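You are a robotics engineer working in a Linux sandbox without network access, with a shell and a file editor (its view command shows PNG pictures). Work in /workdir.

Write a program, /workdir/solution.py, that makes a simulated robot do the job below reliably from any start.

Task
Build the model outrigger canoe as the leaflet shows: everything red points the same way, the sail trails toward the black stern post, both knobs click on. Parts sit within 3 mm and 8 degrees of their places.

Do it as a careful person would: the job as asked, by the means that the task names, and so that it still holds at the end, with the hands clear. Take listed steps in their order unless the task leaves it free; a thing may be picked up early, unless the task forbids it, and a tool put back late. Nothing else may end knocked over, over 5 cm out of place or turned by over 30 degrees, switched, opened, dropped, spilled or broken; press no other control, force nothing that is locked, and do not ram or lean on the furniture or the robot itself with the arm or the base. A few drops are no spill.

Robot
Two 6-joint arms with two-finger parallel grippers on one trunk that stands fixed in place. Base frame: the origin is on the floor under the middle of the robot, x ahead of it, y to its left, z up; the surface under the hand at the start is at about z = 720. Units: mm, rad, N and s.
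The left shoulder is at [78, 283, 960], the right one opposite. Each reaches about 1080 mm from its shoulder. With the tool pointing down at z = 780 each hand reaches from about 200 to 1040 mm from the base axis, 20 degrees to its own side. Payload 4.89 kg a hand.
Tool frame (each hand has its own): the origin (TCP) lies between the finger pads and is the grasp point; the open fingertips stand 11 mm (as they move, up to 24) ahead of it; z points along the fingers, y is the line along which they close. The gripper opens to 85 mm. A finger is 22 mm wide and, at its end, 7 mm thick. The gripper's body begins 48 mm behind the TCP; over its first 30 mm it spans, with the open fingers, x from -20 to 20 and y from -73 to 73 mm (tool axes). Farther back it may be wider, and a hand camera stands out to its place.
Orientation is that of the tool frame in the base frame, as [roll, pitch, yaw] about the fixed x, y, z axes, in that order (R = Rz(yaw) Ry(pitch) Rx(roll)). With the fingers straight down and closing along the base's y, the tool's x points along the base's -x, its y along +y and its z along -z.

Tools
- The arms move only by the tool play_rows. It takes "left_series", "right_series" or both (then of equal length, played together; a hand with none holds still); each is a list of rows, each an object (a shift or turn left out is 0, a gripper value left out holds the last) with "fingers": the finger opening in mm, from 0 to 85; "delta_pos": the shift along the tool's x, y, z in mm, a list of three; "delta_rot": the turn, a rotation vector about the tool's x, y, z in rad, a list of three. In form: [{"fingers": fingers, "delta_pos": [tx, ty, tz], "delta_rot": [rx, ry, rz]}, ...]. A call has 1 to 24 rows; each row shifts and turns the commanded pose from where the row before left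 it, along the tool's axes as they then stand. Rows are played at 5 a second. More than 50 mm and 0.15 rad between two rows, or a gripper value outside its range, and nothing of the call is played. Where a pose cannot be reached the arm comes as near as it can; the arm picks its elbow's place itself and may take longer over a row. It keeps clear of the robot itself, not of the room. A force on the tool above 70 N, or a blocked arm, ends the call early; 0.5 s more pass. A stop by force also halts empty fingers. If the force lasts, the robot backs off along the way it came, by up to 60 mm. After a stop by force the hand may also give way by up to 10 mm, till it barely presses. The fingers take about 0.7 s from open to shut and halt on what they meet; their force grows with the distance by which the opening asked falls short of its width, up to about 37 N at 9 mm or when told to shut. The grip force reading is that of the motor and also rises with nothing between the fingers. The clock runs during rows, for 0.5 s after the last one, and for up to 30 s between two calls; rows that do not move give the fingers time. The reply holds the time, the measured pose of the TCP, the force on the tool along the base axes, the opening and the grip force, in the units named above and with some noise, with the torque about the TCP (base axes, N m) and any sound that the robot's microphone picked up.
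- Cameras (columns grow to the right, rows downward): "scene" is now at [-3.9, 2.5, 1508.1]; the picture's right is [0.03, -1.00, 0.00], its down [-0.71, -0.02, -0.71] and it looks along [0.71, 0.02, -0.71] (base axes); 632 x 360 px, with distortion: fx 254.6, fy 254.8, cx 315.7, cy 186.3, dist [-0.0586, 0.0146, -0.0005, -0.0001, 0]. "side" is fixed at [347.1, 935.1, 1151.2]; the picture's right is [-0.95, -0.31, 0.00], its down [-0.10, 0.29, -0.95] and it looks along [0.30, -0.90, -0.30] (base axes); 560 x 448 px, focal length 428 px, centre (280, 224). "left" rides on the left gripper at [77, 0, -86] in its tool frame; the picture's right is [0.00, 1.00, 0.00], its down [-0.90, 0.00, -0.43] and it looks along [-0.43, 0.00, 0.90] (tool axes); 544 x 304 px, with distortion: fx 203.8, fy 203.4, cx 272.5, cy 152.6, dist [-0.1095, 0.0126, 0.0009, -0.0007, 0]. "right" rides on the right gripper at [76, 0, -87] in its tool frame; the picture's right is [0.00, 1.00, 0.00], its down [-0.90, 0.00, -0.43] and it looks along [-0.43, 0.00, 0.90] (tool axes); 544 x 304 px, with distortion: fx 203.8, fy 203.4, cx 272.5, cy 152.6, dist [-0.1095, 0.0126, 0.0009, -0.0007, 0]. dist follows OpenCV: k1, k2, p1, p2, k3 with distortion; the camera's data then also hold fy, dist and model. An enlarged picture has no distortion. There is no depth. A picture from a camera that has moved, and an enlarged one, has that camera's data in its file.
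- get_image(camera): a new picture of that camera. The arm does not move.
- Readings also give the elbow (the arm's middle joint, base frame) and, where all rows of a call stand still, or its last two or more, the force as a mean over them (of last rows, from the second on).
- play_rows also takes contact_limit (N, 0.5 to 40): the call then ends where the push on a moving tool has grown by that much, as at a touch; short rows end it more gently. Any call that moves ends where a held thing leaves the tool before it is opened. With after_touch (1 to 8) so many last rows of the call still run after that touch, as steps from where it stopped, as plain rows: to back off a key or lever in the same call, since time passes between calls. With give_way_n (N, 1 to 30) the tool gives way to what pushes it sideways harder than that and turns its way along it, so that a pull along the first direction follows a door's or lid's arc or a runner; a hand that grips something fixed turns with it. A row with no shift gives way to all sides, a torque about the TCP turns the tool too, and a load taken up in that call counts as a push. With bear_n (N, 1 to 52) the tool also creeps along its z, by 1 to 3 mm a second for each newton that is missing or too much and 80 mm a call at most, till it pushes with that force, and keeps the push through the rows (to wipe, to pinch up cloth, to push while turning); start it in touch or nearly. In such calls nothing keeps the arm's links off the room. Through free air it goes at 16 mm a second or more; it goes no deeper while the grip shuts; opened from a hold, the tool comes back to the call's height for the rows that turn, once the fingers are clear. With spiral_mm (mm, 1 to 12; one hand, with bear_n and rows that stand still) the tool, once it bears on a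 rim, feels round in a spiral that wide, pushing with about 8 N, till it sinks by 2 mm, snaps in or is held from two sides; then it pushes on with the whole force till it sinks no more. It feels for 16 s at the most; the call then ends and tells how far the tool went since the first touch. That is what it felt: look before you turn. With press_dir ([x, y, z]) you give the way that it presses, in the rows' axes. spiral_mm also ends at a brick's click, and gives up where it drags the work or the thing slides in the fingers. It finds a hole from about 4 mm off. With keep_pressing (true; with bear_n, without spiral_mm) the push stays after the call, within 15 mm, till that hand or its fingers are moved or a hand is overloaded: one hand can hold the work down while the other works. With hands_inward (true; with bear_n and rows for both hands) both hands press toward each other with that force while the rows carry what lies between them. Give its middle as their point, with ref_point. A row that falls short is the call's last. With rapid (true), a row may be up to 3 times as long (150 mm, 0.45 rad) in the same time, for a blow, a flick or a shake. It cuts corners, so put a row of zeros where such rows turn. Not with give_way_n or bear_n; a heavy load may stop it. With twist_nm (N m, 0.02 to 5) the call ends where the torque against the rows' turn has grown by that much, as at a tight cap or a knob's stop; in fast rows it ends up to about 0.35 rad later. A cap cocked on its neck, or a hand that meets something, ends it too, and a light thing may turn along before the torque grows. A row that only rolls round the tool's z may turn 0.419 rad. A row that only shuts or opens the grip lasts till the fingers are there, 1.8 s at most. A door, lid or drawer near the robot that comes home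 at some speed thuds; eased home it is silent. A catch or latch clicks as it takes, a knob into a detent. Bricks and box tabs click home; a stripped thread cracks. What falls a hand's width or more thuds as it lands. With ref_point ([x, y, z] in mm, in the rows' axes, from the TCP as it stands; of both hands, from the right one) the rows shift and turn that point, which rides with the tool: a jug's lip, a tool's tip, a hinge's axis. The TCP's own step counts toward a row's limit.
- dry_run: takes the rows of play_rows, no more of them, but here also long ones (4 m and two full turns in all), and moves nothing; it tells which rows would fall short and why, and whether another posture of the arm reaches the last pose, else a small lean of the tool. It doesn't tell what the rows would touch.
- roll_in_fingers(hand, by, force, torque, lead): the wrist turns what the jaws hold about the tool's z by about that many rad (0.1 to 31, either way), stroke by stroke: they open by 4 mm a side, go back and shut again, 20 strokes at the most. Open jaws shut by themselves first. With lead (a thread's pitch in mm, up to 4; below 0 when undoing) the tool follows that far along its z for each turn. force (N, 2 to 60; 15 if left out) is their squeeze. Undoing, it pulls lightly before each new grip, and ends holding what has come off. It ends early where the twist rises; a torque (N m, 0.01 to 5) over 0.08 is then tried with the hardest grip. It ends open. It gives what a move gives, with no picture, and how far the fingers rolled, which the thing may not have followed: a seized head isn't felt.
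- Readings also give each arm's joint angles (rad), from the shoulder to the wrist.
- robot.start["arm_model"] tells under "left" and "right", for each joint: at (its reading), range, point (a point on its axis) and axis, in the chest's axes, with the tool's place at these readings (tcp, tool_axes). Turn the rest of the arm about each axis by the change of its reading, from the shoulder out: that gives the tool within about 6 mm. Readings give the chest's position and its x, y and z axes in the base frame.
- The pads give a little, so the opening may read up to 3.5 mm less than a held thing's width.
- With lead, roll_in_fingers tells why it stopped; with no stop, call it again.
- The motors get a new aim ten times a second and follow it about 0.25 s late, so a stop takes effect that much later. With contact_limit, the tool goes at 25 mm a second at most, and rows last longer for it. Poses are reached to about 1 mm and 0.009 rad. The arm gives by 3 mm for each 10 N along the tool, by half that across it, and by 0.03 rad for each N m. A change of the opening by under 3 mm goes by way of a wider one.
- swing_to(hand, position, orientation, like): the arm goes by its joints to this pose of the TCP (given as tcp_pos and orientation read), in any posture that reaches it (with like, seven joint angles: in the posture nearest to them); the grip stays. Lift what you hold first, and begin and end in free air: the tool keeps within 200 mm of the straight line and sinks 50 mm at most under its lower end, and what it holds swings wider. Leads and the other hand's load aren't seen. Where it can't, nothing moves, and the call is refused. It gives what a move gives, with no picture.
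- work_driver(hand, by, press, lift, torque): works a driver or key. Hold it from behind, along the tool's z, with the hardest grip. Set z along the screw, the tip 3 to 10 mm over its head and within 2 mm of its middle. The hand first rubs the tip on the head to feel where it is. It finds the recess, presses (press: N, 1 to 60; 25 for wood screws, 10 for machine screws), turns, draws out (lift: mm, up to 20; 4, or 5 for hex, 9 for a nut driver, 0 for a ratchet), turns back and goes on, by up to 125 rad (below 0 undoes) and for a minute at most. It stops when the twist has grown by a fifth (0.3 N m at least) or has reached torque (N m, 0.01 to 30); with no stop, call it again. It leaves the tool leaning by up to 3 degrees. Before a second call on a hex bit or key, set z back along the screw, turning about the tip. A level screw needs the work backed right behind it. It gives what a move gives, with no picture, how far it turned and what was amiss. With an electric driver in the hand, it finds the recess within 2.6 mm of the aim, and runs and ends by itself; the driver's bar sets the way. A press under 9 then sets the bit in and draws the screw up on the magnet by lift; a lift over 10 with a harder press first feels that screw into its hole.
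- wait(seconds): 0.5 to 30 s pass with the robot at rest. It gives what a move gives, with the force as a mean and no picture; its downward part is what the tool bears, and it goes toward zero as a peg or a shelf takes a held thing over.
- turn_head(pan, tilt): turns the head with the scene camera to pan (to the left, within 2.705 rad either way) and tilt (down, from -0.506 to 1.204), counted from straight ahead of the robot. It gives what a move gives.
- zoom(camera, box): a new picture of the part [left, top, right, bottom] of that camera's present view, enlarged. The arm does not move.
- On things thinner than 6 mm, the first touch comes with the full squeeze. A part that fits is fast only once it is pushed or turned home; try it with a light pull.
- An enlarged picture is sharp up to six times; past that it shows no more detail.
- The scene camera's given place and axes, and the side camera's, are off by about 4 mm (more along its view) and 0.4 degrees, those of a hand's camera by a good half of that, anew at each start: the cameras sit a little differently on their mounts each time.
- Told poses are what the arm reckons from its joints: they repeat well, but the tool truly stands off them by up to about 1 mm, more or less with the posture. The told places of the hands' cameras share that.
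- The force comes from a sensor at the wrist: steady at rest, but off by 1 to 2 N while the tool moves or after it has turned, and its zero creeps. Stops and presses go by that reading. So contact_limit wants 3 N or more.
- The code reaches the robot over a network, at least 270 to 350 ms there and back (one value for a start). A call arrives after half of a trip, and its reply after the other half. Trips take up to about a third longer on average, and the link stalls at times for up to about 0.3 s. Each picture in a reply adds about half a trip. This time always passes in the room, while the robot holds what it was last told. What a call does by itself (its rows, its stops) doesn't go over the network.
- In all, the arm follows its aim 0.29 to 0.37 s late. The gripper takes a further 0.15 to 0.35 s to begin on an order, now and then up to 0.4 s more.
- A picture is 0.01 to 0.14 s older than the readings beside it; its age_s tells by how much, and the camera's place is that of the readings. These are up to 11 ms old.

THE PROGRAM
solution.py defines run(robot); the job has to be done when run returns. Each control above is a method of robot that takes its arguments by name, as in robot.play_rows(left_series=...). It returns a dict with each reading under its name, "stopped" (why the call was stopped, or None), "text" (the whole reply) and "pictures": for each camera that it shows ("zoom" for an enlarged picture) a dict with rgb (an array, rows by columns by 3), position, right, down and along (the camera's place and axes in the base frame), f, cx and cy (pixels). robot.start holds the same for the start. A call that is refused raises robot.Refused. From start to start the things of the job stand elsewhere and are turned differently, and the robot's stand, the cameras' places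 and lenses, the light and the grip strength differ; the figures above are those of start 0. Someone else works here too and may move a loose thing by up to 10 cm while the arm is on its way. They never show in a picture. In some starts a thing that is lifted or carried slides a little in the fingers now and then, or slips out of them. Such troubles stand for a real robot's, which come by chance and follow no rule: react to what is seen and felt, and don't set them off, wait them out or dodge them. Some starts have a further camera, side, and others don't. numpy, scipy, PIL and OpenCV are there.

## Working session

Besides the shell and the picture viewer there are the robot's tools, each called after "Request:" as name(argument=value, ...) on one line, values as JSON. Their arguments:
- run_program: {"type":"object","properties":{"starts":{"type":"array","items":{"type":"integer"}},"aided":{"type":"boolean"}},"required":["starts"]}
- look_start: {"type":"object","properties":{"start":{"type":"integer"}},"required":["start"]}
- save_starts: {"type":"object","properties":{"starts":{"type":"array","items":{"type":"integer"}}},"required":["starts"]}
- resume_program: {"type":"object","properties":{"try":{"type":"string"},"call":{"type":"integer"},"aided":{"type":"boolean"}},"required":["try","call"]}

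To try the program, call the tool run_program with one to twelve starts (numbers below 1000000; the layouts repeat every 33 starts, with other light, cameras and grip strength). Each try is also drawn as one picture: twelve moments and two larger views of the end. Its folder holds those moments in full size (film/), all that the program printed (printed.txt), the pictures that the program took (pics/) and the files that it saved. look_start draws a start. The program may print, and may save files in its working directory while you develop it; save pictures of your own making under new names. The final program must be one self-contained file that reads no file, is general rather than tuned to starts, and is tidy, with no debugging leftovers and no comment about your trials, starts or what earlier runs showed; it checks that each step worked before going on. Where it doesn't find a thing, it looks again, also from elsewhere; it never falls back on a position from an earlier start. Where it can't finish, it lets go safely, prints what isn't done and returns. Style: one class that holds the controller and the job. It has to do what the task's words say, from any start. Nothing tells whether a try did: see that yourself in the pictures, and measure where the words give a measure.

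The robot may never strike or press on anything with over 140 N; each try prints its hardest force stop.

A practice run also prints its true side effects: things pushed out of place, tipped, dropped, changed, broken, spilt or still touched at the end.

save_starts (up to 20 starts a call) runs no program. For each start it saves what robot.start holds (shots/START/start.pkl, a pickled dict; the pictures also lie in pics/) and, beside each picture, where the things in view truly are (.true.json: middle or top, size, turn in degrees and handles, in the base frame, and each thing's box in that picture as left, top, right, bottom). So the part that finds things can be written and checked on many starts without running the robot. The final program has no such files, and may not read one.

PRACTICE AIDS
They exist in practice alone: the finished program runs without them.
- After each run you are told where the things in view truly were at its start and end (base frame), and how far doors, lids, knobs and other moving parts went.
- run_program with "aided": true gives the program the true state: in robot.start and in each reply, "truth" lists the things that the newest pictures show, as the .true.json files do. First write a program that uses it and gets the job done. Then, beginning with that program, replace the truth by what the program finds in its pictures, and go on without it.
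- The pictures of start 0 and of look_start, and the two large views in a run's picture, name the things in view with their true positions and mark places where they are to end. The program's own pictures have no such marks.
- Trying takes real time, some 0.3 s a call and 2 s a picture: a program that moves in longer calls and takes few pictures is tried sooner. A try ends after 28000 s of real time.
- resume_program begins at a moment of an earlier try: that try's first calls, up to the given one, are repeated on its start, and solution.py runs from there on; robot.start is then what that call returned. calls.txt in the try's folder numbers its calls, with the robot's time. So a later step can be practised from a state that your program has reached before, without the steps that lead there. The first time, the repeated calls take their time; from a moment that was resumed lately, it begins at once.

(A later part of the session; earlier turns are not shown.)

```bash
cd /workdir && ls -la . src dev data runs && wc -l src/*.py
```

```text
.:
total 48
drwxr-xr-x  9 agent agent 4096 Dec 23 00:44 .
drwxr-xr-x 22 root  root  4096 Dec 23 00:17 ..
drwxr-xr-x  2 agent agent 4096 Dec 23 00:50 data
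drwxr-xr-x  2 agent agent 4096 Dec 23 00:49 dev
drwxr-xr-x  2 agent agent 4096 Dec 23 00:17 pics
drwxr-xr-x 13 agent agent 4096 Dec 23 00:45 runs
drwxr-xr-x 22 agent agent 4096 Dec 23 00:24 shots
-rw-r--r--  1 agent agent 5788 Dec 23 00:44 solution.py
drwxr-xr-x  2 agent agent 4096 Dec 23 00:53 src
drwxr-xr-x  3 agent agent 4096 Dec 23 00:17 start0

data:
total 160424
drwxr-xr-x 2 agent agent     4096 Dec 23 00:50 .
drwxr-xr-x 9 agent agent     4096 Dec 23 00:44 ..
-rw-r--r-- 1 agent agent 15618413 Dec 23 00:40 cap17.pkl
-rw-r--r-- 1 agent agent 15618447 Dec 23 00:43 cap17c.pkl
-rw-r--r-- 1 agent agent 64712788 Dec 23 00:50 fits.pkl
-rw-r--r-- 1 agent agent 10963215 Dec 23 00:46 sv1.pkl
-rw-r--r-- 1 agent agent 11466414 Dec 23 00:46 sv10.pkl
-rw-r--r-- 1 agent agent 11466124 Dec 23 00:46 sv12.pkl
-rw-r--r-- 1 agent agent 11465863 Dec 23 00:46 sv14.pkl
-rw-r--r-- 1 agent agent 11463768 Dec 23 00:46 sv19.pkl
-rw-r--r-- 1 agent agent 11466698 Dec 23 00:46 sv9.pkl

dev:
total 40
drwxr-xr-x 2 agent agent 4096 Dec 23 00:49 .
drwxr-xr-x 9 agent agent 4096 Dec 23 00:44 ..
-rw-r--r-- 1 agent agent 2301 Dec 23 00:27 base0.py
-rw-r--r-- 1 agent agent 6027 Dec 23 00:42 geo.py
-rw-r--r-- 1 agent agent 2150 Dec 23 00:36 kin0.py
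-rw-r--r-- 1 agent agent  625 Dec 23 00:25 lay.py
-rw-r--r-- 1 agent agent  903 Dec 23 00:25 mont.py
-rw-r--r-- 1 agent agent 2076 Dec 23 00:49 off.py
-rw-r--r-- 1 agent agent 1492 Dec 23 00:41 rect.py

runs:
total 52
drwxr-xr-x 13 agent agent 4096 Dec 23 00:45 .
drwxr-xr-x  9 agent agent 4096 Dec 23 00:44 ..
drwxr-xr-x  4 agent agent 4096 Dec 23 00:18 001_start0
drwxr-xr-x  4 agent agent 4096 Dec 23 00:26 003_start0
drwxr-xr-x  4 agent agent 4096 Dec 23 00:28 004_start0
drwxr-xr-x  4 agent agent 4096 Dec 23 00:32 005_start0
drwxr-xr-x  4 agent agent 4096 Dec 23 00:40 006_start17
drwxr-xr-x  4 agent agent 4096 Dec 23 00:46 007_start1
drwxr-xr-x  4 agent agent 4096 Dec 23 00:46 007_start10
drwxr-xr-x  4 agent agent 4096 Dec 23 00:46 007_start12
drwxr-xr-x  4 agent agent 4096 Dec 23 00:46 007_start14
drwxr-xr-x  4 agent agent 4096 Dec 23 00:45 007_start19
drwxr-xr-x  4 agent agent 4096 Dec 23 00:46 007_start9

src:
total 80
drwxr-xr-x 2 agent agent  4096 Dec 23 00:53 .
drwxr-xr-x 9 agent agent  4096 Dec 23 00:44 ..
-rw-r--r-- 1 agent agent 22396 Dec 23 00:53 00_head.py
-rw-r--r-- 1 agent agent  8328 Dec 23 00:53 10_robot.py
-rw-r--r-- 1 agent agent  9675 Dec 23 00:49 20_vision.py
-rw-r--r-- 1 agent agent 20606 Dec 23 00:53 21_find.py
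  432 src/00_head.py
  167 src/10_robot.py
  161 src/20_vision.py
  333 src/21_find.py
 1093 total
```

```bash
cd /workdir && cat src/00_head.py
```

```text
"""Builds the model outrigger canoe with two arms, in the order of the leaflet.

Colour proposes where the parts lie; fitting the edges of their shapes to the pictures confirms
and measures them. A planner picks grips that reach and keep clear of everything seen, and sets
a part down or hands it over where one grip will not do. Each part is measured in the fingers,
lined up over its pegs or hole, lowered by feel and looked at afterwards.

Units are mm, rad and N. A pose is a 4 x 4 matrix, in the base frame unless said otherwise.
"""

from functools import lru_cache
from itertools import combinations_with_replacement, product
from types import SimpleNamespace

import cv2
import numpy as np
from numpy.linalg import inv, norm
from scipy import ndimage
from scipy.sparse.csgraph import dijkstra
from scipy.spatial import ConvexHull
from scipy.spatial.distance import cdist
from scipy.spatial.transform import Rotation

X, Y, Z = np.eye(3)
SIDE = {"left": 1, "right": -1}
OTHER = {"left": "right", "right": "left"}


# ---------------------------------------------------------------- geometry

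def unit(vector):
    return vector / np.maximum(norm(vector, axis=-1, keepdims=True), 1e-9)


def frame(shift=(0, 0, 0), turn=(0, 0, 0)):
    pose = np.eye(4)
    pose[:3, :3] = cv2.Rodrigues(np.array(turn, float))[0]
    pose[:3, 3] = shift
    return pose


def axes_frame(origin, y, z):
    """The pose with this z axis whose y axis comes nearest to y."""
    pose = frame(origin)
    x = unit(np.cross(y, z))
    pose[:3, :3] = np.c_[x, np.cross(unit(z), x), unit(z)]
    return pose


def apply(pose, points):
    return np.asarray(points, float) @ pose[:3, :3].T + pose[:3, 3]


def turn_of(pose):
    return Rotation.from_matrix(pose[:3, :3]).as_rotvec()


def spins(count):
    return [frame(turn=Z * 2 * np.pi * k / count) for k in range(count)]


def solid(colour, points):
    """A convex piece of a shape, with its face planes and its edges."""
    points = np.array(points, float)
    hull = ConvexHull(points)
    planes, face = np.unique(hull.equations.round(5), axis=0, return_inverse=True)
    face = face.ravel()
    links = np.array([(corners[k - 1], corners[k - 2], face[i], face[near[k]])
                      for i, (corners, near) in enumerate(zip(hull.simplices, hull.neighbors))
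                      for k in range(3) if face[i] < face[near[k]]])
    bend = (planes[links[:, 2], :3] * planes[links[:, 3], :3]).sum(1)
    return SimpleNamespace(colour=colour, points=points[hull.vertices], planes=planes,
                           edges=points[links[:, :2]], faces=links[:, 2:], sharp=bend < 0.55,
                           low=points.min(0), high=points.max(0))


def box(colour, xs, ys, zs):
    return solid(colour, list(product(xs, ys, zs)))


def plate(colour, outline, ys):
    return solid(colour, [(x, y, z) for x, z in outline for y in ys])


def lathe(colour, profile, x=0, y=0):
    angles = np.arange(20) * np.pi / 10
    return solid(colour, [(x + r * np.cos(a), y + r * np.sin(a), z)
                          for r, z in profile for a in angles])


def peg(x, y, z, radius, height):
    shoulder = z + height - np.sign(height) * 0.75 * radius
    return lathe(PALE, [(radius, z), (radius, shoulder), (0.6 * radius, z + height)], x, y)


def hole(x, y, zs, radius):
    return lathe(BLACK, [(radius, zs[0] - 0.03), (radius, zs[1] + 0.03)], x, y)


def recess(xs, ys, z):
    return box(BLACK, xs, ys, (z - 3, z + 0.03))


def boat(colour, deck, stations):
    """A hull, the same fore and aft, from (x, half beam, keel height) at its stations."""
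    return solid(colour, [(fore * x, side * beam * share, keel + (deck - keel) * level)
                          for x, beam, keel in stations for fore in (1, -1) for side in (1, -1)
                          for share, level in ((1, 1), (0.97, 0.5), (0.7, 0))])


def spar(start, end, radius):
    across = np.cross(unit(np.array([end[0] - start[0], 0.0, end[1] - start[1]])), Y)
    return solid(BROWN, [np.array([x, 0, z]) + radius * (across * np.cos(a) + Y * np.sin(a))
                         for x, z in (start, end) for a in np.arange(12) * np.pi / 6])


def tenon(colour):
    return solid(colour, [*product((-8, 8), (-3, 3), (0, -10.6)),
                          *product((-6.9, 6.9), (-1.9, 1.9), [-12])])


def corners_of(shape):
    return np.concatenate([piece.points for piece in shape])


def middle_of(shape):
    corners = corners_of(shape)
    return (corners.min(0) + corners.max(0)) / 2


def fingertip(width):
    """How far the fingertips stand ahead of the TCP at this opening."""
    return np.sqrt(57.5 ** 2 - (width / 2 - 5.6) ** 2) - 33.0


@lru_cache(maxsize=None)
def finger_shape(width):
    """The two pads, followed by a generous outline of the links that carry them."""
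    tip, half = fingertip(width), width / 2
    arc = [(side * (6 + 5 * np.cos(a)), tip - 5 + 5 * np.sin(a))
           for a in np.linspace(0, np.pi / 2, 6) for side in (1, -1)]
    outline = arc + [(11, tip - 37), (-11, tip - 37)]
    shape = [plate(PAD, outline, (side * (half + 0.1), side * (half + 6.7))) for side in (1, -1)]
    for side in (1, -1):
        links = [(half, tip - 36), (half + 33, tip - 42), (72, -80), (4, -80), (half, tip - 50)]
        shape += [box(UNSEEN, (-8, 8), (side * (half + 6), side * (half + 16)), (tip - 40, tip - 14)),
                  solid(UNSEEN, [(x, side * y, z) for y, z in links for x in (-21, 21)])]
    return shape + [box(UNSEEN, (-21, 21), (-40, 40), (-80, -47))]


# ---------------------------------------------------------------- the kit

TABLE, PALE, RED, BROWN, DARK, BLACK, PAD, PAPER, UNSEEN = range(9)
# Lightness, yellowness and redness of each of these, counted from the table's.
TINT = np.array([(0, 0, 0), (0.2, 0.38, 0.13), (-0.7, 0.6, 1.4), (-1.2, 0.5, 0.55), (-1.3, -0.12, 0.1),
                 (-2.4, -0.1, 0), (-1.6, -0.15, 0), (0.1, -0.1, 0), (0, 0, 0)])

# The canoe's frame: x toward the bow, y away from the float, z up from the table.
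DECK, CHOCK, FLOAT_Y, BOOM_X, SLOT_X, MAST_X, SEAT_X = 67, 23, -115, 70, 150, 26, -26
MAST_FOOT, SAIL_FOOT = 37, 112
HULL = [
    boat(BROWN, DECK, [(0, 26, 21), (60, 25.1, 21), (120, 19.9, 23), (164, 11.1, 33), (190, 3.5, 50)]),
    box(DARK, (-125, 125), (-145, 45), (0, 12)),
    solid(RED, [(x, y, z) for x, y in ((125.5, -16), (125.5, 16), (137.5, 0)) for z in (66, 67.1)]),
    recess((-59, 11), (-19, 19), DECK), recess((41, 59), (-19, 19), DECK),
    hole(MAST_X, 0, (DECK - 3, DECK), 5.25),
    *[piece for end in (1, -1) for piece in (
        recess((end * 83, end * 121), (-12, 12), DECK),
        recess((end * SLOT_X - 8.3, end * SLOT_X + 8.3), (-3.3, 3.3), DECK),
        box(DARK, (end * BOOM_X - 8, end * BOOM_X + 8), (FLOAT_Y - 11, FLOAT_Y + 11), (9, CHOCK)),
        peg(end * BOOM_X, 0, DECK, 3, 21.5), peg(end * BOOM_X, FLOAT_Y, CHOCK, 3, 8),
        peg(SEAT_X, end * 22.5, DECK, 2, 11))]]
BLOCK = [box(DARK, (-65, 65), (-135, 135), (0, 22)), recess((-38.5, -21.5), (-8.6, -1.4), 22),
         hole(-35, -110, (19, 22), 3.7), hole(35, -110, (19, 22), 3.7),
         hole(0, -60, (19, 22), 5.6), peg(40, 110, 22, 4.6, 30)]
IN_BLOCK = [("mast", (0, -60, 5)), ("stern post", (30, 50, 22)), ("sail", (40, 110, 22)),
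            ("prow board", (-30, -5, 22)), ("strut", (-35, -110, 33)), ("strut", (35, -110, 33))]
LEAN = frame(turn=X * -0.474)
LEAFLET = [plate(PAPER, [(-210, 0), (210, 0), (210, 2), (-210, 2)], (3, 193)),
           *[solid(colour, apply(LEAN, list(product(*spans)))) for colour, *spans in (
               (PAPER, (-210, 210), (0, 3), (0, 297)), (BLACK, (92, 164), (-0.1, 2), (14, 76)),
               *[(DARK, (-201, 201), (-0.1, 2), (z - 0.5, z + 0.5)) for z in (9, 94, 179, 264)],
               *[(DARK, (x - 0.5, x + 0.5), (-0.1, 2), (94, 264)) for x in (-201, -100, 0, 100, 201)])]]
RACK = [box(BLACK, (-55, 55), (-110, 110), (0, 24))]
FIXTURES = {"hull": HULL, "block": BLOCK, "leaflet": LEAFLET, "rack": RACK}
# Room that is left to the railing behind the table and to the kit that the rack belongs to.
KEEP_OUT = {"hull": [box(UNSEEN, (-900, 1400), (385, 600), (0, 450))],
            "rack": [box(UNSEEN, (-50, 170), (-105, 105), (0, 75)),
                     box(UNSEEN, (85, 180), (-140, 140), (0, 30)),
                     box(UNSEEN, (175, 800), (-140, 440), (0, 210)),
                     box(UNSEEN, (80, 800), (150, 440), (0, 270))]}

SAIL_CURVE = [(-8, 24), (-44, 34), (-74, 70), (-86, 122), (-81, 178), (-65, 228)]
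SHAPES = {
    "float": [boat(PALE, 22, [(0, 12.6, 0), (45, 12, 0), (80, 9.8, 0), (110, 6, 3), (135, 2, 11)]),
              solid(RED, [(x, y, z) for x, y in ((85, -8.8), (85, 8.8), (130, 0)) for z in (21, 22.1)]),
              hole(-90, 0, (0, 22), 3.25), hole(50, 0, (0, 22), 3.25)],
    "strut": [lathe(BROWN, [(6.7, -11), (7.5, -10), (7.5, 10), (6.7, 11)]),
              peg(0, 0, 10, 3, 13), peg(0, 0, -10, 3, -13)],
    "boom": [box(PALE, (-7, 7), (-77.5, 77.5), (-5, 5)),
             *[piece for end in (1, -1) for piece in (
                 box(BROWN, (-7.1, 7.1), (end * 35.8, end * 44.8), (-5.1, 5.1)),
                 hole(0, end * 57.5, (-5, 5), 3.4))]],
    "knob": [lathe(BROWN, [(9.5, 0), (9.5, 13.5), (7, 16), (3, 17)]), hole(0, 0, (0, 3), 3.3)],
    "seat": [box(PALE, (-15, 15), (-31, 31), (-4.5, 4.5)),
             hole(0, -22.5, (-4.5, 4.5), 2.6), hole(0, 22.5, (-4.5, 4.5), 2.6)],
    "stern post": [plate(BLACK, [(-30, 0), (14, 0), (14, 10), (-12, 30), (-36, 30)], (-6, 6)),
                   plate(BLACK, [(-36, 30), (-12, 30), (-24, 75), (-40, 75)], (-6, 6)),
                   box(BLACK, (-44, -22), (-7, 7), (74, 86)), tenon(BLACK)],
    "prow board": [plate(RED, [(-14, 0), (36, 0), (62, 14), (62, 18), (-14, 13)], (-6, 6)),
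                   lathe(RED, [(5.2, 12), (5.7, 16), (4.8, 22)]),
                   lathe(RED, [(4.8, 22), (6.3, 27), (6.3, 31), (5, 33)]), tenon(PALE)],
    "mast": [lathe(PALE, [(3.6, 0), (5, 2.5), (5, 102.5), (3.6, 105)])],
    "sail": [lathe(BROWN, [(9, 0), (9, 33), (6.5, 38.5)]), spar((0, 38), (0, 210), 3.3),
             *[spar(a, b, 2.2) for a, b in zip(SAIL_CURVE, SAIL_CURVE[1:])],
             plate(PALE, [(0, 41), *SAIL_CURVE[1:5], (0, 200)], (-0.5, 0.5))],
}


def kind_of(name, count, same, rests, floor, depth, holds):
    """A kind of part.

    same: the turns that leave it as it is; rests: the turns in which it can lie on a table;
    floor: the height on it that fingers must stay above when it is in place; depth: how far it
    slides home; holds: (closing axis, width, middle, half sizes, demerit) of faces to grip.
    """
    shape, resting = SHAPES[name], []
    for turn in rests:
        pose = frame(turn=turn) @ frame(-middle_of(shape))
        resting.append(frame(-Z * apply(pose, corners_of(shape))[:, 2].min()) @ pose)
    return SimpleNamespace(name=name, count=count, shape=shape, same=np.array(same), rests=resting,
                           floor=floor, depth=depth, holds=holds)


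LEVEL, QUARTER, HALF = np.zeros(3), np.pi / 2, np.pi
EITHER_END = [spin @ frame(turn=turn) for turn in (LEVEL, X * HALF) for spin in spins(24)]
KINDS = {kind.name: kind for kind in (
    kind_of("float", 1, spins(1), [LEVEL, X * 1.5, X * -1.5, X * HALF], 0, 8,
            [(Y, width, (x, 0, 16), (11, 6), demerit) for x, width, demerit in (
                (-10, 25, 0), (-50, 24, 0.7), (40, 24, 0.7), (-85, 20, 2.5), (85, 20, 2.5))]
            + [(Z, 22, (-10, 0, 11), (11, 8), 0.5)]),
    kind_of("strut", 2, EITHER_END, [LEVEL, X * QUARTER], -11, 12, [(Y, 15, (0, 0, 0), (2, 10), 0)]),
    kind_of("boom", 2, spins(2), [LEVEL, Y * QUARTER], -5, 21.5,
            [(X, 14, (0, y, 0), (11, 5), abs(y) / 40) for y in (0, -24, 24, -60, 60)]
            + [(Z, 10, (0, 0, 0), (7, 11), 0.5)]),
    kind_of("knob", 2, spins(24), [LEVEL, X * QUARTER, X * HALF], 0, 11.5,
            [(Y, 19, (0, 0, 7), (2, 6.5), 0)]),
    kind_of("seat", 1, spins(2), [LEVEL, Y * QUARTER], -4.5, 11,
            [(X, 30, (0, y, 0), (11, 4.5), abs(y) / 20) for y in (0, -19, 19)]
            + [(Y, 62, (0, 0, 0), (11, 4.5), 0.3), (Z, 9, (0, 0, 0), (15, 11), 1)]),
    kind_of("stern post", 1, spins(1), [X * QUARTER, X * -QUARTER], 0, 12,
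            [(Y, 14, (-33, 0, 80), (10, 5), 0.2), (Y, 12, (-10, 0, 12), (14, 10), 0),
             (X, 22, (-33, 0, 80), (6, 5), 1)]),
    kind_of("prow board", 1, spins(1), [X * QUARTER, X * -QUARTER, Y * 0.39, (3.12, 0, -0.4)], 0, 12,
            [(Y, 12, (20, 0, 8), (11, 7), 0), (X, 76, (24, 0, 12), (6, 6), 1),
             (Z, 15.5, (23, 0, 7.7), (10, 6), 1.2)]),
    kind_of("mast", 1, [frame(Z * 52.5) @ turn @ frame(Z * -52.5) for turn in EITHER_END],
            [X * QUARTER], 40, DECK - MAST_FOOT, [(Y, 10, (0, 0, 90), (2, 12), 0)]),
    kind_of("sail", 1, spins(1), [X * 1.6, X * -1.6], 0, MAST_FOOT + 105 - SAIL_FOOT,
            [(spin[:3, 0], 18, (0, 0, 18), (2, 14), 0) for spin in spins(24)[:12]]))}

STEPS = [("float", (20, FLOAT_Y, CHOCK)),
         *[("strut", (x, FLOAT_Y, DECK - 11)) for x in (BOOM_X, -BOOM_X)],
         *[("boom", (x, FLOAT_Y / 2, DECK + 5)) for x in (-BOOM_X, BOOM_X)],
         *[("knob", (x, 0, DECK + 10)) for x in (-BOOM_X, BOOM_X)],
         ("seat", (SEAT_X, 0, DECK + 4.5)),
         ("prow board", (SLOT_X, 0, DECK)), ("stern post", (-SLOT_X, 0, DECK)),
         ("mast", (MAST_X, 0, MAST_FOOT)), ("sail", (MAST_X, 0, SAIL_FOOT))]


# ---------------------------------------------------------------- the arms

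UPPER_ARM, FOREARM, WRIST_ASIDE, WRIST_AHEAD, TOOL_LENGTH = 425, 392, 134, 100, 242
JOINT_LOW = np.array([-1.5, -0.35, 0.2, 0.6, 0.3, -2.98])
JOINT_HIGH = np.array([1.3, 1.85, 2.7, 4.6, 2.84, 2.98])
JOINT_COST = np.array([2.2, 2.2, 1.5, 1, 1, 0.8])
ROOMY = 14      # a gap that counts as wide
BACK_OFF = 40   # how far a hand stands back from a grip, along its fingers
LIFT = 45


def arm_root(hand):
    return np.array([60.0, 420 * SIDE[hand], 960])


def arm_frames(hand, joints):
    """The tool poses for rows of joint angles, and balls (centres, radii) around the links."""
    side = SIDE[hand]
    pan, lift, elbow, pitch, lean, roll = np.atleast_2d(joints).T[:, :, None]
    out = X * np.cos(pan) - Y * side * np.sin(pan)
    across = np.cross(Z, out)
    root = arm_root(hand) + 0 * out
    bend = root + UPPER_ARM * (out * np.sin(lift) + Z * np.cos(lift))
    cuff = bend + FOREARM * (out * np.sin(lift + elbow) + Z * np.cos(lift + elbow))
    ahead = out * np.cos(lift + elbow - pitch) - Z * np.sin(lift + elbow - pitch)
    aside = -side * across * WRIST_ASIDE
    wrist = cuff + aside + WRIST_AHEAD * ahead
    z = np.cross(across, ahead) * np.sin(lean) - side * across * np.cos(lean)
    x = side * np.cross(z, ahead) * np.sin(roll) - ahead * np.cos(roll)
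    tools = np.tile(np.eye(4), (len(z), 1, 1))
    tools[:, :3] = np.stack([x, np.cross(z, x), z, wrist + TOOL_LENGTH * z], 2)
    links = [(root + aside, bend + aside, 6, 80), (bend + aside, bend, 3, 80), (bend, cuff, 10, 60),
             (cuff - 0.15 * aside, cuff + aside, 5, 56), (cuff + aside - 20 * ahead, wrist, 4, 55),
             (wrist - 20 * z, wrist + 85 * z, 4, 53)]
    centres = np.concatenate([np.linspace(a, b, count, axis=1) for a, b, count, _ in links], 1)
    return tools, centres, np.concatenate([[radius] * count for _, _, count, radius in links])


def joints_for(hand, tools):
    """The elbow-up joint angles for tool poses, and whether they lie within the joints' range."""
    side, tools = SIDE[hand], np.reshape(tools, (-1, 4, 4))
    x, z = tools[:, :3, 0], tools[:, :3, 2]
    wrist = tools[:, :3, 3] - TOOL_LENGTH * z - arm_root(hand)
    heading = np.arctan2(wrist[:, 1], wrist[:, 0]) + side * np.arcsin(
        WRIST_ASIDE / np.maximum(norm(wrist[:, :2], axis=1), WRIST_ASIDE))
    out = np.c_[np.cos(heading), np.sin(heading), 0 * heading]
    across = np.cross(Z, out)
    ahead = unit(np.cross(z, across))
    cuff = wrist - WRIST_AHEAD * ahead
    far, high = (cuff * out).sum(1), cuff[:, 2]
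    elbow = np.arccos(np.clip((far ** 2 + high ** 2 - UPPER_ARM ** 2 - FOREARM ** 2)
                              / (2 * UPPER_ARM * FOREARM), -1, 1))
    lift = np.arctan2(far, high) - np.arctan2(FOREARM * np.sin(elbow), UPPER_ARM + FOREARM * np.cos(elbow))
    joints = np.c_[-side * heading, lift, elbow,
                   lift + elbow + np.arctan2(ahead[:, 2], (ahead * out).sum(1)),
                   np.arccos(np.clip(-side * (z * across).sum(1), -1, 1)),
                   np.arctan2(side * (x * np.cross(z, ahead)).sum(1), -(x * ahead).sum(1))]
    return joints, ((joints > JOINT_LOW) & (joints < JOINT_HIGH)).all(1)


@lru_cache(maxsize=None)
def hand_balls(width):
    """Balls (x, y, z, radius) around the gripper and its camera, with a margin, in the tool frame."""
    tip, half = fingertip(width), width / 2
    finger = [(x, half + y, tip - 0.5, 1.5) for x in (-10.5, 10.5) for y in (0.5, 6.3)]
    finger += [(x, half + 3.4, tip - back, 4.6) for x in (-7.6, 0, 7.6) for back in (3.6, 10, 17, 24, 32)]
    finger += [(0, half + 8, tip - back, 9) for back in (23, 33)]
    finger += [(x, half + y, tip - back, 12) for x in (-6, 6) for y, back in ((11, 45), (24, 51))]
    finger += [(x, (half + 21) / 2, (tip - 122) / 2, 13) for x in (-12, 12)]
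    finger += [(0, half / 2 + 41, tip - 68, 16), (0, 58, -64 - half / 2, 17)]
    body = [(0, y, -68, 25) for y in (-18, 0, 18)]
    body += [(0, 0, -105, 47), (0, 0, -135, 49), (-45, 0, -100, 28), (55, 0, -112, 15), (82, 0, -98, 27)]
    return np.r_[finger, np.array(finger) * (1, -1, 1, 1), body]


@lru_cache(maxsize=None)
def part_balls(name):
    """Balls (x, y, z, radius) that cover a part."""
    balls = []
    for piece in SHAPES[name]:
        counts = np.ceil((piece.high - piece.low) / 15).astype(int)
        cell = (piece.high - piece.low) / counts
        centres = piece.low + (np.array(list(np.ndindex(*counts))) + 0.5) * cell
        outside = (centres @ piece.planes[:, :3].T + piece.planes[:, 3]).max(1)
        balls += [(*centre, norm(cell) / 2) for centre in centres[outside < norm(cell) / 2]]
    return np.array(balls)


def carried(tools, balls):
    """Where tool-frame balls are at each of these tool poses."""
    return balls[:, :3] @ tools[:, :3, :3].transpose(0, 2, 1) + tools[:, None, :3, 3]


def gap_to_bodies(centres, radii, bodies, gaps):
    """Narrows each gap to the distance between its set of balls and the (shape, pose) bodies."""
    gaps, count = np.minimum(gaps, ROOMY), centres.shape[1]
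    live = np.flatnonzero(gaps > -ROOMY)
    points, radii, owner = centres[live].reshape(-1, 3), np.tile(radii, len(live)), np.repeat(live, count)
    for shape, pose in bodies:
        corners, near = apply(pose, corners_of(shape)), np.arange(len(points))
        for axis in (2, 1, 0):
            low, high = corners[:, axis].min(), corners[:, axis].max()
            near = near[abs(points[near, axis] - (low + high) / 2) < (high - low) / 2 + radii[near] + ROOMY]
        if not len(near):
            continue
        local = apply(inv(pose), points[near])
        for piece in shape:
            rough = norm(local - np.clip(local, piece.low, piece.high), axis=1)
            close = np.flatnonzero(rough - radii[near] < gaps[owner[near]])
            exact = (local[close] @ piece.planes[:, :3].T + piece.planes[:, 3]).max(1)
            np.minimum.at(gaps, owner[near[close]], np.maximum(rough[close], exact) - radii[near[close]])
    return gaps


def gap_to_balls(centres, radii, others, other_radii):
    gaps = (cdist(centres.reshape(-1, 3), others) - other_radii).min(1)
    return (gaps.reshape(centres.shape[:2]) - radii).min(1)


def opening_for(width):
    return min(float(width) + 10, 85.0)


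@lru_cache(maxsize=None)
def grips_of(name):
    """Ways to grip a part: tool poses in its frame, widths, demerits, and which are square-on.

    For each direction of approach, the pads are placed to cover the most of the faces while
    they keep above one or two of the surfaces that the part may lie or be mounted on.
    """
    kind, grips = KINDS[name], {}
    floors = np.array([rest[2] for rest in kind.rests] + [(0, 0, 1, -kind.floor)])
    shifts = np.array(list(product(np.arange(-12, 12.1, 1.5), np.arange(-6, 14.1, 0.5))))
    for number, (axis, width, middle, (half_a, half_b), demerit) in enumerate(kind.holds):
        a, b = (X, Y) if axis[2] else (np.cross(Z, axis), Z)
        face = np.array([u * half_a * a + v * half_b * b for u, v in product(np.linspace(-1, 1, 9), repeat=2)])
        options = []
        for degrees in range(0, 360, 10):
            ahead = a * np.sin(np.radians(degrees)) - b * np.cos(np.radians(degrees))
            aside = np.cross(axis, ahead)
            behind = shifts[:, 1:] - face @ ahead
            inside = np.clip(np.minimum(11 - abs(face @ aside - shifts[:, :1]), behind) / 2 + 0.5, 0, 1)
            cover = (inside * np.clip((22 - behind) / 4, -1, 1)).mean(1) - 0.002 * abs(shifts).sum(1)
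            tips = middle + shifts[:, :1] * aside + shifts[:, 1:] * ahead
            sweep = 11 * abs(floors[:, :3] @ aside) + (opening_for(width) / 2 + 7) * abs(floors[:, :3] @ axis)
            above = (tips @ floors[:, :3].T + floors[:, 3] - sweep > 1.7) & (floors[:, :3] @ ahead < -0.1)
            above = np.c_[above, np.full(len(tips), degrees % 90 == 0)]
            for i, j in combinations_with_replacement(range(above.shape[1]), 2):
                allowed = cover * (above[:, i] & above[:, j])
                options.append((allowed.max(), degrees, allowed.argmax(), tips[allowed.argmax()], ahead))
        for (cover, degrees, index, tip, ahead), flip in product(options, (1, -1)):
            if cover > 0.14:
                pose = axes_frame(tip - fingertip(width) * ahead, flip * axis, ahead)
                grips[number, degrees, index, flip] = (
                    pose, width, demerit + 4 * (1 - cover) ** 2, degrees % 30 == 0)
    poses, widths, demerits, plain = map(np.array, zip(*grips.values()))
    free = np.ones(len(poses), bool)
    for width, back in product(set(widths), (0, 12, 25)):
        rows, balls = widths == width, hand_balls(opening_for(width))
        free[rows] &= gap_to_bodies(carried(poses[rows] @ frame(-Z * back), balls), balls[:, 3],
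                                    [(kind.shape, np.eye(4))], np.ones(rows.sum())) > 0
    return SimpleNamespace(poses=poses[free], widths=widths[free], demerits=demerits[free], plain=plain[free])
```

```bash
cd /workdir && cat src/10_robot.py src/20_vision.py
```

```text
class CanoeBuilder:
    """Controls the robot and does the job. A step that goes wrong raises RuntimeError."""

    def __init__(self, robot):
        self.robot, self.state = robot, robot.start
        self.random = np.random.default_rng(0)
        self.lenses = dict(robot.start["pictures"])
        self.aim = {hand: self.tool(hand) for hand in SIDE}
        self.mount = {hand: inv(self.tool(hand)) @ self.told_pose(self.lenses[hand]) for hand in SIDE}
        self.trim = {camera: np.eye(4) for camera in ("scene", *SIDE)}
        self.table = 720.0
        self.fixtures = {}      # name: pose
        self.loose = []         # parts seen lying about: kind, pose, belief
        self.built = {}         # number of the step: part
        self.held = None        # hand, kind, grip (the tool's pose in the part's frame), width

    # ------------------------------------------------------------ moving

    def tool(self, hand):
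        turn = Rotation.from_euler("xyz", self.state[hand + "_orientation"])
        return frame(self.state[hand + "_tcp_pos"], turn.as_rotvec())

    def joints(self, hand):
        return np.delete(self.state[hand + "_joint angles"], 2)

    def opening(self, hand):
        return float(self.state[hand + "_grip_width"])

    def play(self, hand, rows, **options):
        """Plays rows; False if the robot stopped them."""
        for first in range(0, len(rows), 24):
            self.state = self.robot.play_rows(**{hand + "_series": rows[first:first + 24]}, **options)
            if self.state["stopped"]:
                self.aim[hand] = self.tool(hand)
                return False
        return True

    def follow(self, hand, poses, **options):
        rows = []
        for pose in poses:
            step = inv(self.aim[hand]) @ pose
            rows.append({"delta_pos": step[:3, 3].tolist(), "delta_rot": turn_of(step).tolist()})
            self.aim[hand] = pose
        return self.play(hand, rows, **options)

    def line(self, start, goal, stride):
        step = inv(start) @ goal
        count = int(max(norm(step[:3, 3]) / stride, norm(turn_of(step)) / 0.14)) + 1
        return [start @ frame(step[:3, 3] * share, turn_of(step) * share)
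                for share in np.arange(1, count + 1) / count]

    def glide(self, hand, goal, stride=15):
        """Moves straight through free air and comes to rest."""
        if not self.follow(hand, self.line(self.aim[hand], goal, stride) + [goal]):
            raise RuntimeError(f"the {hand} hand was {self.state['stopped']}")

    def feel(self, hand, goal, stride, limit):
        """Moves straight until something pushes back; tells whether it did."""
        return not self.follow(hand, self.line(self.aim[hand], goal, stride), contact_limit=limit)

    def set_fingers(self, hand, width):
        self.play(hand, [{"fingers": float(width)}, {}])

    def bodies(self, without=None):
        parts = [part for part in (*self.loose, *self.built.values()) if part is not without]
        return ([(FIXTURES[name], pose) for name, pose in self.fixtures.items() if name != without]
                + [(part.kind.shape, part.pose) for part in parts])

    def keep_out(self):
        return [(KEEP_OUT[name], pose) for name, pose in self.fixtures.items() if name in KEEP_OUT]

    def arm_balls(self, hand, joints, balls):
        tools, centres, radii = arm_frames(hand, joints)
        return np.concatenate([centres, carried(tools, balls)], 1), np.r_[radii, balls[:, 3]]

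    def load_balls(self, hand):
        """Balls around the gripper as it is now and around what it holds."""
        balls = hand_balls(round(self.opening(hand)))
        if self.held and self.held.hand == hand:
            load = part_balls(self.held.kind.name)
            return np.r_[balls, np.c_[apply(inv(self.held.grip), load[:, :3]), load[:, 3]]]
        return balls

    def room(self, hand, joints, balls, without=None):
        """The gap between the arm, in each of these postures, and the things on the table."""
        centres, radii = self.arm_balls(hand, joints, balls)
        over_table = (centres[..., 2] - radii).min(1) - self.table
        return gap_to_bodies(centres, radii, self.bodies(without) + self.keep_out(), over_table)

    def find_path(self, hand, goal):
        """Postures that lead from the present one to the goal without touching anything."""
        start, balls = joints_for(hand, self.aim[hand])[0][0], self.load_balls(hand)
        other, other_radii = self.arm_balls(OTHER[hand], self.joints(OTHER[hand]), self.load_balls(OTHER[hand]))

        def gaps(joints):
            apart = gap_to_balls(*self.arm_balls(hand, joints, balls), other[0], other_radii)
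            return np.minimum(self.room(hand, joints, balls), apart - 10)

        ends = np.array([start, goal])
        end_gaps = gaps(ends)

        def free(joints):
            away = cdist(joints * JOINT_COST, ends * JOINT_COST)
            return gaps(joints) > np.minimum((end_gaps + 30 * away).min(1), ROOMY) - 1.5

        def between(a, b):
            return np.linspace(a, b, int(norm((b - a) * JOINT_COST) / 0.04) + 2)

        if free(between(start, goal)).all():
            return ends
        for scatter, count in ((0.25, 40), (0.5, 80), (0.9, 120)):
            share = np.clip(self.random.uniform(-0.6, 1.6, (count, 1)), 0, 1)
            nodes = start + share * (goal - start) + (
                self.random.normal(size=(count, 6)) * self.random.uniform(0, scatter, (count, 1)) / JOINT_COST)
            nodes[:, 1] -= self.random.uniform(0, 0.2 + scatter / 2, count)
            nodes = np.clip(nodes, JOINT_LOW, JOINT_HIGH)
            nodes = np.r_[ends, nodes[free(nodes)]]
            lengths, cleared = cdist(nodes * JOINT_COST, nodes * JOINT_COST) + 0.1, set()
            for _ in range(150):
                previous = dijkstra(lengths, indices=1, return_predecessors=True)[1]
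                path = [0]
                while previous[path[-1]] >= 0:
                    path.append(previous[path[-1]])
                if len(path) == 1:
                    break
                for a, b in zip(path, path[1:]):
                    if (a, b) not in cleared and not free(between(nodes[a], nodes[b])).all():
                        lengths[a, b] = lengths[b, a] = np.inf
                        break
                    cleared.add((a, b))
                else:
                    return nodes[path]
        raise RuntimeError(f"no free way for the {hand} arm")

    def travel(self, hand, goal):
        """Takes the hand to a pose by a free way and lets it come to rest."""
        joints, reachable = joints_for(hand, goal)
        if not reachable[0]:
            raise RuntimeError(f"the {hand} arm does not reach")
        path, poses = self.find_path(hand, joints[0]), [self.aim[hand]]
        for a, b in zip(path, path[1:]):
            fine = np.linspace(0, 1, 60)
            tools = arm_frames(hand, a + fine[:, None] * (b - a))[0]
            turns = Rotation.from_matrix(tools[:, :3, :3])
            effort = np.r_[0, np.cumsum(np.maximum(norm(np.diff(tools[:, :3, 3], axis=0), axis=1) / 44,
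                                                   (turns[:-1].inv() * turns[1:]).magnitude() / 0.135))]
            pace = np.r_[0.4, np.ones(int(effort[-1] + 0.2)), 0.4]
            shares = np.interp(np.cumsum(pace) / pace.sum() * effort[-1], effort, fine)
            for pose in arm_frames(hand, a + shares[:, None] * (b - a))[0]:
                poses += self.line(poses[-1], pose, 49)
        if not self.follow(hand, poses[1:] + [goal]):
            raise RuntimeError(f"the {hand} hand was {self.state['stopped']}")
        miss = inv(goal) @ self.tool(hand)
        if norm(miss[:3, 3]) > 4 or norm(turn_of(miss)) > 0.04:
            self.aim[hand] = self.tool(hand)
            raise RuntimeError(f"the {hand} hand fell short")

    def park(self, hand):
        """Takes the hand out to its side, clear of the work and of the head's view."""
        side = SIDE[hand]
        rest = axes_frame((500, 600 * side, self.table + 270), (-0.4 * side, 1, 0), -Z)
        if norm(self.aim[hand][:3, 3] - rest[:3, 3]) > 20:
            joints = joints_for(hand, rest)[0]
            joints[0, 5] = np.clip(self.joints(hand)[5], -2, 2)
            self.travel(hand, arm_frames(hand, joints)[0][0])

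    # ------------------------------------------------------------ pictures

    @staticmethod
    def make_view(picture, pose, blinds=()):
        """A picture as lightness, yellowness and redness, with its camera and what hides it."""
        level = cv2.GaussianBlur(picture["rgb"].astype(np.float32), (0, 0), 0.7) / 255
        red, green, blue = cv2.split(np.log((level + 0.06) / (1.2 - level)))
        tint = cv2.merge([(red + green + blue) / 3, (red + green) / 2 - blue, red - green])
        return SimpleNamespace(level=level, tint=tint, pose=pose, f=picture["f"], votes=None,
                               centre=np.array([picture["cx"], picture["cy"]]) - 0.5,
                               size=np.array(tint.shape[1::-1]), blinds=list(blinds))

    @staticmethod
    def project(view, points):
        local = (points - view.pose[:3, 3]) @ view.pose[:3, :3]
        return local[..., :2] / np.maximum(local[..., 2:], 1) * view.f + view.centre

    @staticmethod
    def rays(view, pixels):
        local = np.c_[(pixels - view.centre) / view.f, np.ones(len(pixels))]
        return unit(local @ view.pose[:3, :3].T)

    def on_level(self, view, pixels, height):
        eye, rays = view.pose[:3, 3], self.rays(view, np.atleast_2d(pixels))
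        return eye + rays * (height - eye[2]) / np.minimum(rays[:, 2:], -0.01)

    def trace(self, view, pixels, bodies):
        """Distance, colour and normal of what these pixels should show of (shape, pose) bodies."""
        rays = self.rays(view, pixels)
        depth, colour = np.full(len(rays), 1e5), np.full(len(rays), TABLE)
        normal = np.tile(Z, (len(rays), 1))
        for shape, pose in bodies:
            eye, local = apply(inv(pose), view.pose[:3, 3]), rays @ pose[:3, :3]
            for piece in shape:
                drawn = self.project(view, apply(pose, piece.points))
                near = np.flatnonzero(((pixels > drawn.min(0)) & (pixels < drawn.max(0))).all(1))
                if not len(near):
                    continue
                slope = local[near] @ piece.planes[:, :3].T + 1e-12
                reach = -(piece.planes[:, :3] @ eye + piece.planes[:, 3] + 0.005) / slope
                entries = np.where(slope < 0, reach, 0)
                entry = entries.max(1)
                hit = (entry < np.where(slope > 0, reach, 1e9).min(1)) & (entry < depth[near])
                depth[near[hit]], colour[near[hit]] = entry[hit], piece.colour
                normal[near[hit]] = piece.planes[entries[hit].argmax(1), :3] @ pose[:3, :3].T
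        return depth, colour, normal

    def outline(self, view, shape, pose, others):
        """Points along the shape's edges that this view should show, with the colours beside."""
        eye = np.r_[apply(inv(pose), view.pose[:3, 3]), 1]
        edges = []
        for piece in shape:
            first, second = (piece.planes @ eye > 0)[piece.faces].T
            edges.append(piece.edges[(first != second) | (first & piece.sharp)])
        edges = apply(pose, np.concatenate(edges))
        along = np.diff(self.project(view, edges), axis=1)[:, 0]
        lengths = np.minimum(norm(along, axis=1), 1500) + 1e-6
        ends = np.cumsum(lengths)
        ticks = np.arange(0.5, ends[-1], np.clip(ends[-1] / 300, 1, 3))
        edge = np.searchsorted(ends, ticks)
        share = ((ends[edge] - ticks) / lengths[edge])[:, None]
        points = edges[edge, 0] * share + edges[edge, 1] * (1 - share)
        pixels = self.project(view, points)
        keep = np.flatnonzero(((pixels > 4) & (pixels < view.size - 5)).all(1))
        keep = keep[::len(keep) // 900 + 1]
        points, pixels, across = points[keep], pixels[keep], unit(along[edge[keep]][:, ::-1] * (1, -1))
        probes = np.concatenate([pixels, pixels - across, pixels + across])
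        depth, colour, normal = (np.split(found, 3) for found in self.trace(
            view, probes, [(shape, pose), *others, *view.blinds]))
        crease = ((normal[1] * normal[2]).sum(1) < 0.6) | (abs(depth[1] - depth[2]) > 8)
        keep = ((depth[0] > norm(points - view.pose[:3, 3], axis=1) - 0.4)
                & ((colour[1] != colour[2]) | crease) & (colour[1] != UNSEEN) & (colour[2] != UNSEEN))
        return points[keep], pixels[keep], across[keep], colour[1][keep], colour[2][keep]

    def edge_evidence(self, view, shape, pose, others, pivot, reach):
        """For each edge point: how it moves with the pose, and where across it edges are seen.

        The offsets run from -reach to reach pixels, in half pixels.
        """
        points, pixels, across, before, after = self.outline(view, shape, pose, others)
        if not len(points):
            return None
        offsets = np.arange(-2 * reach - 6, 2 * reach + 7) / 2
        line = pixels[:, None] + offsets[:, None] * across[:, None]
        sideways = 1.2 * across[:, None, ::-1] * (1, -1)

        def sample(image, shift):
            return cv2.remap(image, (line + shift).astype(np.float32), None, cv2.INTER_LINEAR,
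                             borderMode=cv2.BORDER_REPLICATE)

        strips = [sample(view.level, shift) for shift in (-sideways, 0, sideways)]
        level = sum(strips) / 3
        slope = norm(ndimage.gaussian_filter1d(level, 1.2, axis=1, order=1), axis=2) * 2
        skew = norm(strips[2] - strips[0], axis=2) / 2.4
        left, mid, right = slope[:, 5:-7], slope[:, 6:-6], slope[:, 7:-5]
        strength = np.tanh(slope / (0.012 + 0.03 * level.mean(2))) * slope ** 2 / (
            slope ** 2 + 2 * skew ** 2 + 1e-9)
        tint = sample(view.tint, 0)
        expected = (TINT[after] - TINT[before]) * (0.3, 1, 1)
        step = (tint[:, 10:-2] - tint[:, 2:-10]) * (0.3, 1, 1)
        agreement = np.einsum("nkc,nc->nk", step, expected) / (
            (expected ** 2).sum(1, keepdims=True) + 0.1)
        peaks = ((mid >= left) & (mid > right)) * strength[:, 6:-6] * np.clip(0.5 + 1.5 * agreement, 0, 1)
        places = offsets[6:-6] + np.clip((right - left) / (2 * mid - left - right + 1e-9), -1, 1) / 4
        arms = points - pivot[:3, 3]
        motions = [*pivot[:3, :3].T, *(np.cross(axis, arms) for axis in pivot[:3, :3].T)]
        lever = np.stack([((self.project(view, points + 1e-3 * motion) - pixels) * across).sum(1) * 1e3
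                          for motion in motions], 1)
        return lever, peaks, places, np.where(before == after, 0.5, 1.0)

    def best_shift(self, lever, peaks, spread):
        """The change of pose, within about twice the spread, that lays most points on edges."""
        rows = np.arange(0, len(peaks), len(peaks) // 350 + 1)
        lever, peaks = lever[rows] * spread, peaks[rows]
        middle, index = peaks.shape[1] // 2, np.arange(len(rows))
        width = 2 * np.sqrt((lever ** 2).sum(1).mean())
        leaders, scale = np.zeros((1, 6)), 1.2
        while scale == 1.2 or scale * width > 1.2:
            blur = max(scale * width / 7, 1.5)
            field = ndimage.gaussian_filter1d(
                ndimage.maximum_filter1d(peaks, 2 * int(blur) + 1, axis=1), blur / 1.5, axis=1)
            field[:, [0, -1]] = 0
            tries = leaders[self.random.integers(len(leaders), size=2500)]
            tries = np.r_[leaders, tries + scale * self.random.normal(size=tries.shape)]
            cells = np.clip(np.rint(2 * tries @ lever.T).astype(int) + middle, 0, 2 * middle)
            merit = field[index, cells].mean(1) - 0.004 * (tries ** 2).sum(1)
            leaders, scale = tries[np.argsort(-merit)[:12]], scale * 0.35
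        return leaders[0] * spread

    def fit(self, views, shape, pose, spread, others=(), pivot=None):
        """Moves the pose until the shape's edges lie on those in the views.

        spread holds the pose's uncertainty along and about the pivot's axes. The result gives
        the pose, the share of the edge points that were found and how many were looked for.
        """
        spread = np.array(spread, float)
        pivot = frame(apply(pose, middle_of(shape))) if pivot is None else pivot
        radius = norm(apply(pose, corners_of(shape)) - pivot[:3, 3], axis=1).mean()
        scale = max(view.f / norm(view.pose[:3, 3] - apply(pose, middle_of(shape))) for view in views)
        play = 2.5 * scale * np.hypot(spread[:3].max(), spread[3:].max() * radius)
        change, found = np.zeros(6), SimpleNamespace(pose=pose, support=0.0, count=0)
        for share in (1, 0.25, 0) if play > 16 else (1, 0):
            reach = int(np.clip(play * share, 4, 110))
            evidence = [self.edge_evidence(view, shape, found.pose, others, pivot @ frame(change[:3]), reach)
                        for view in views]
            if not any(evidence):
                return SimpleNamespace(pose=pose, support=0.0, count=0)
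            lever, peaks, places, worth = map(np.concatenate, zip(*filter(None, evidence)))
            step = self.best_shift(lever, peaks, spread * share) if share else np.zeros(6)
            index = np.arange(len(lever))
            for slack in (1.6, 1.2, 1.0, 1.0):
                nearness = peaks * np.exp(-0.5 * ((places - (lever @ step)[:, None]) / slack) ** 2)
                nearest = nearness.argmax(1)
                trust = nearness[index, nearest] * worth * min(1, 100 / len(lever)) * 4
                step = np.linalg.solve(lever.T * trust @ lever + np.diag(spread ** -2),
                                       lever.T * trust @ places[index, nearest] - change / spread ** 2)
            change += step
            found = SimpleNamespace(pose=pivot @ frame(change[:3], change[3:]) @ inv(pivot) @ pose,
                                    support=nearness.max(1).sum() / worth.sum(), count=len(lever))
        return found
```

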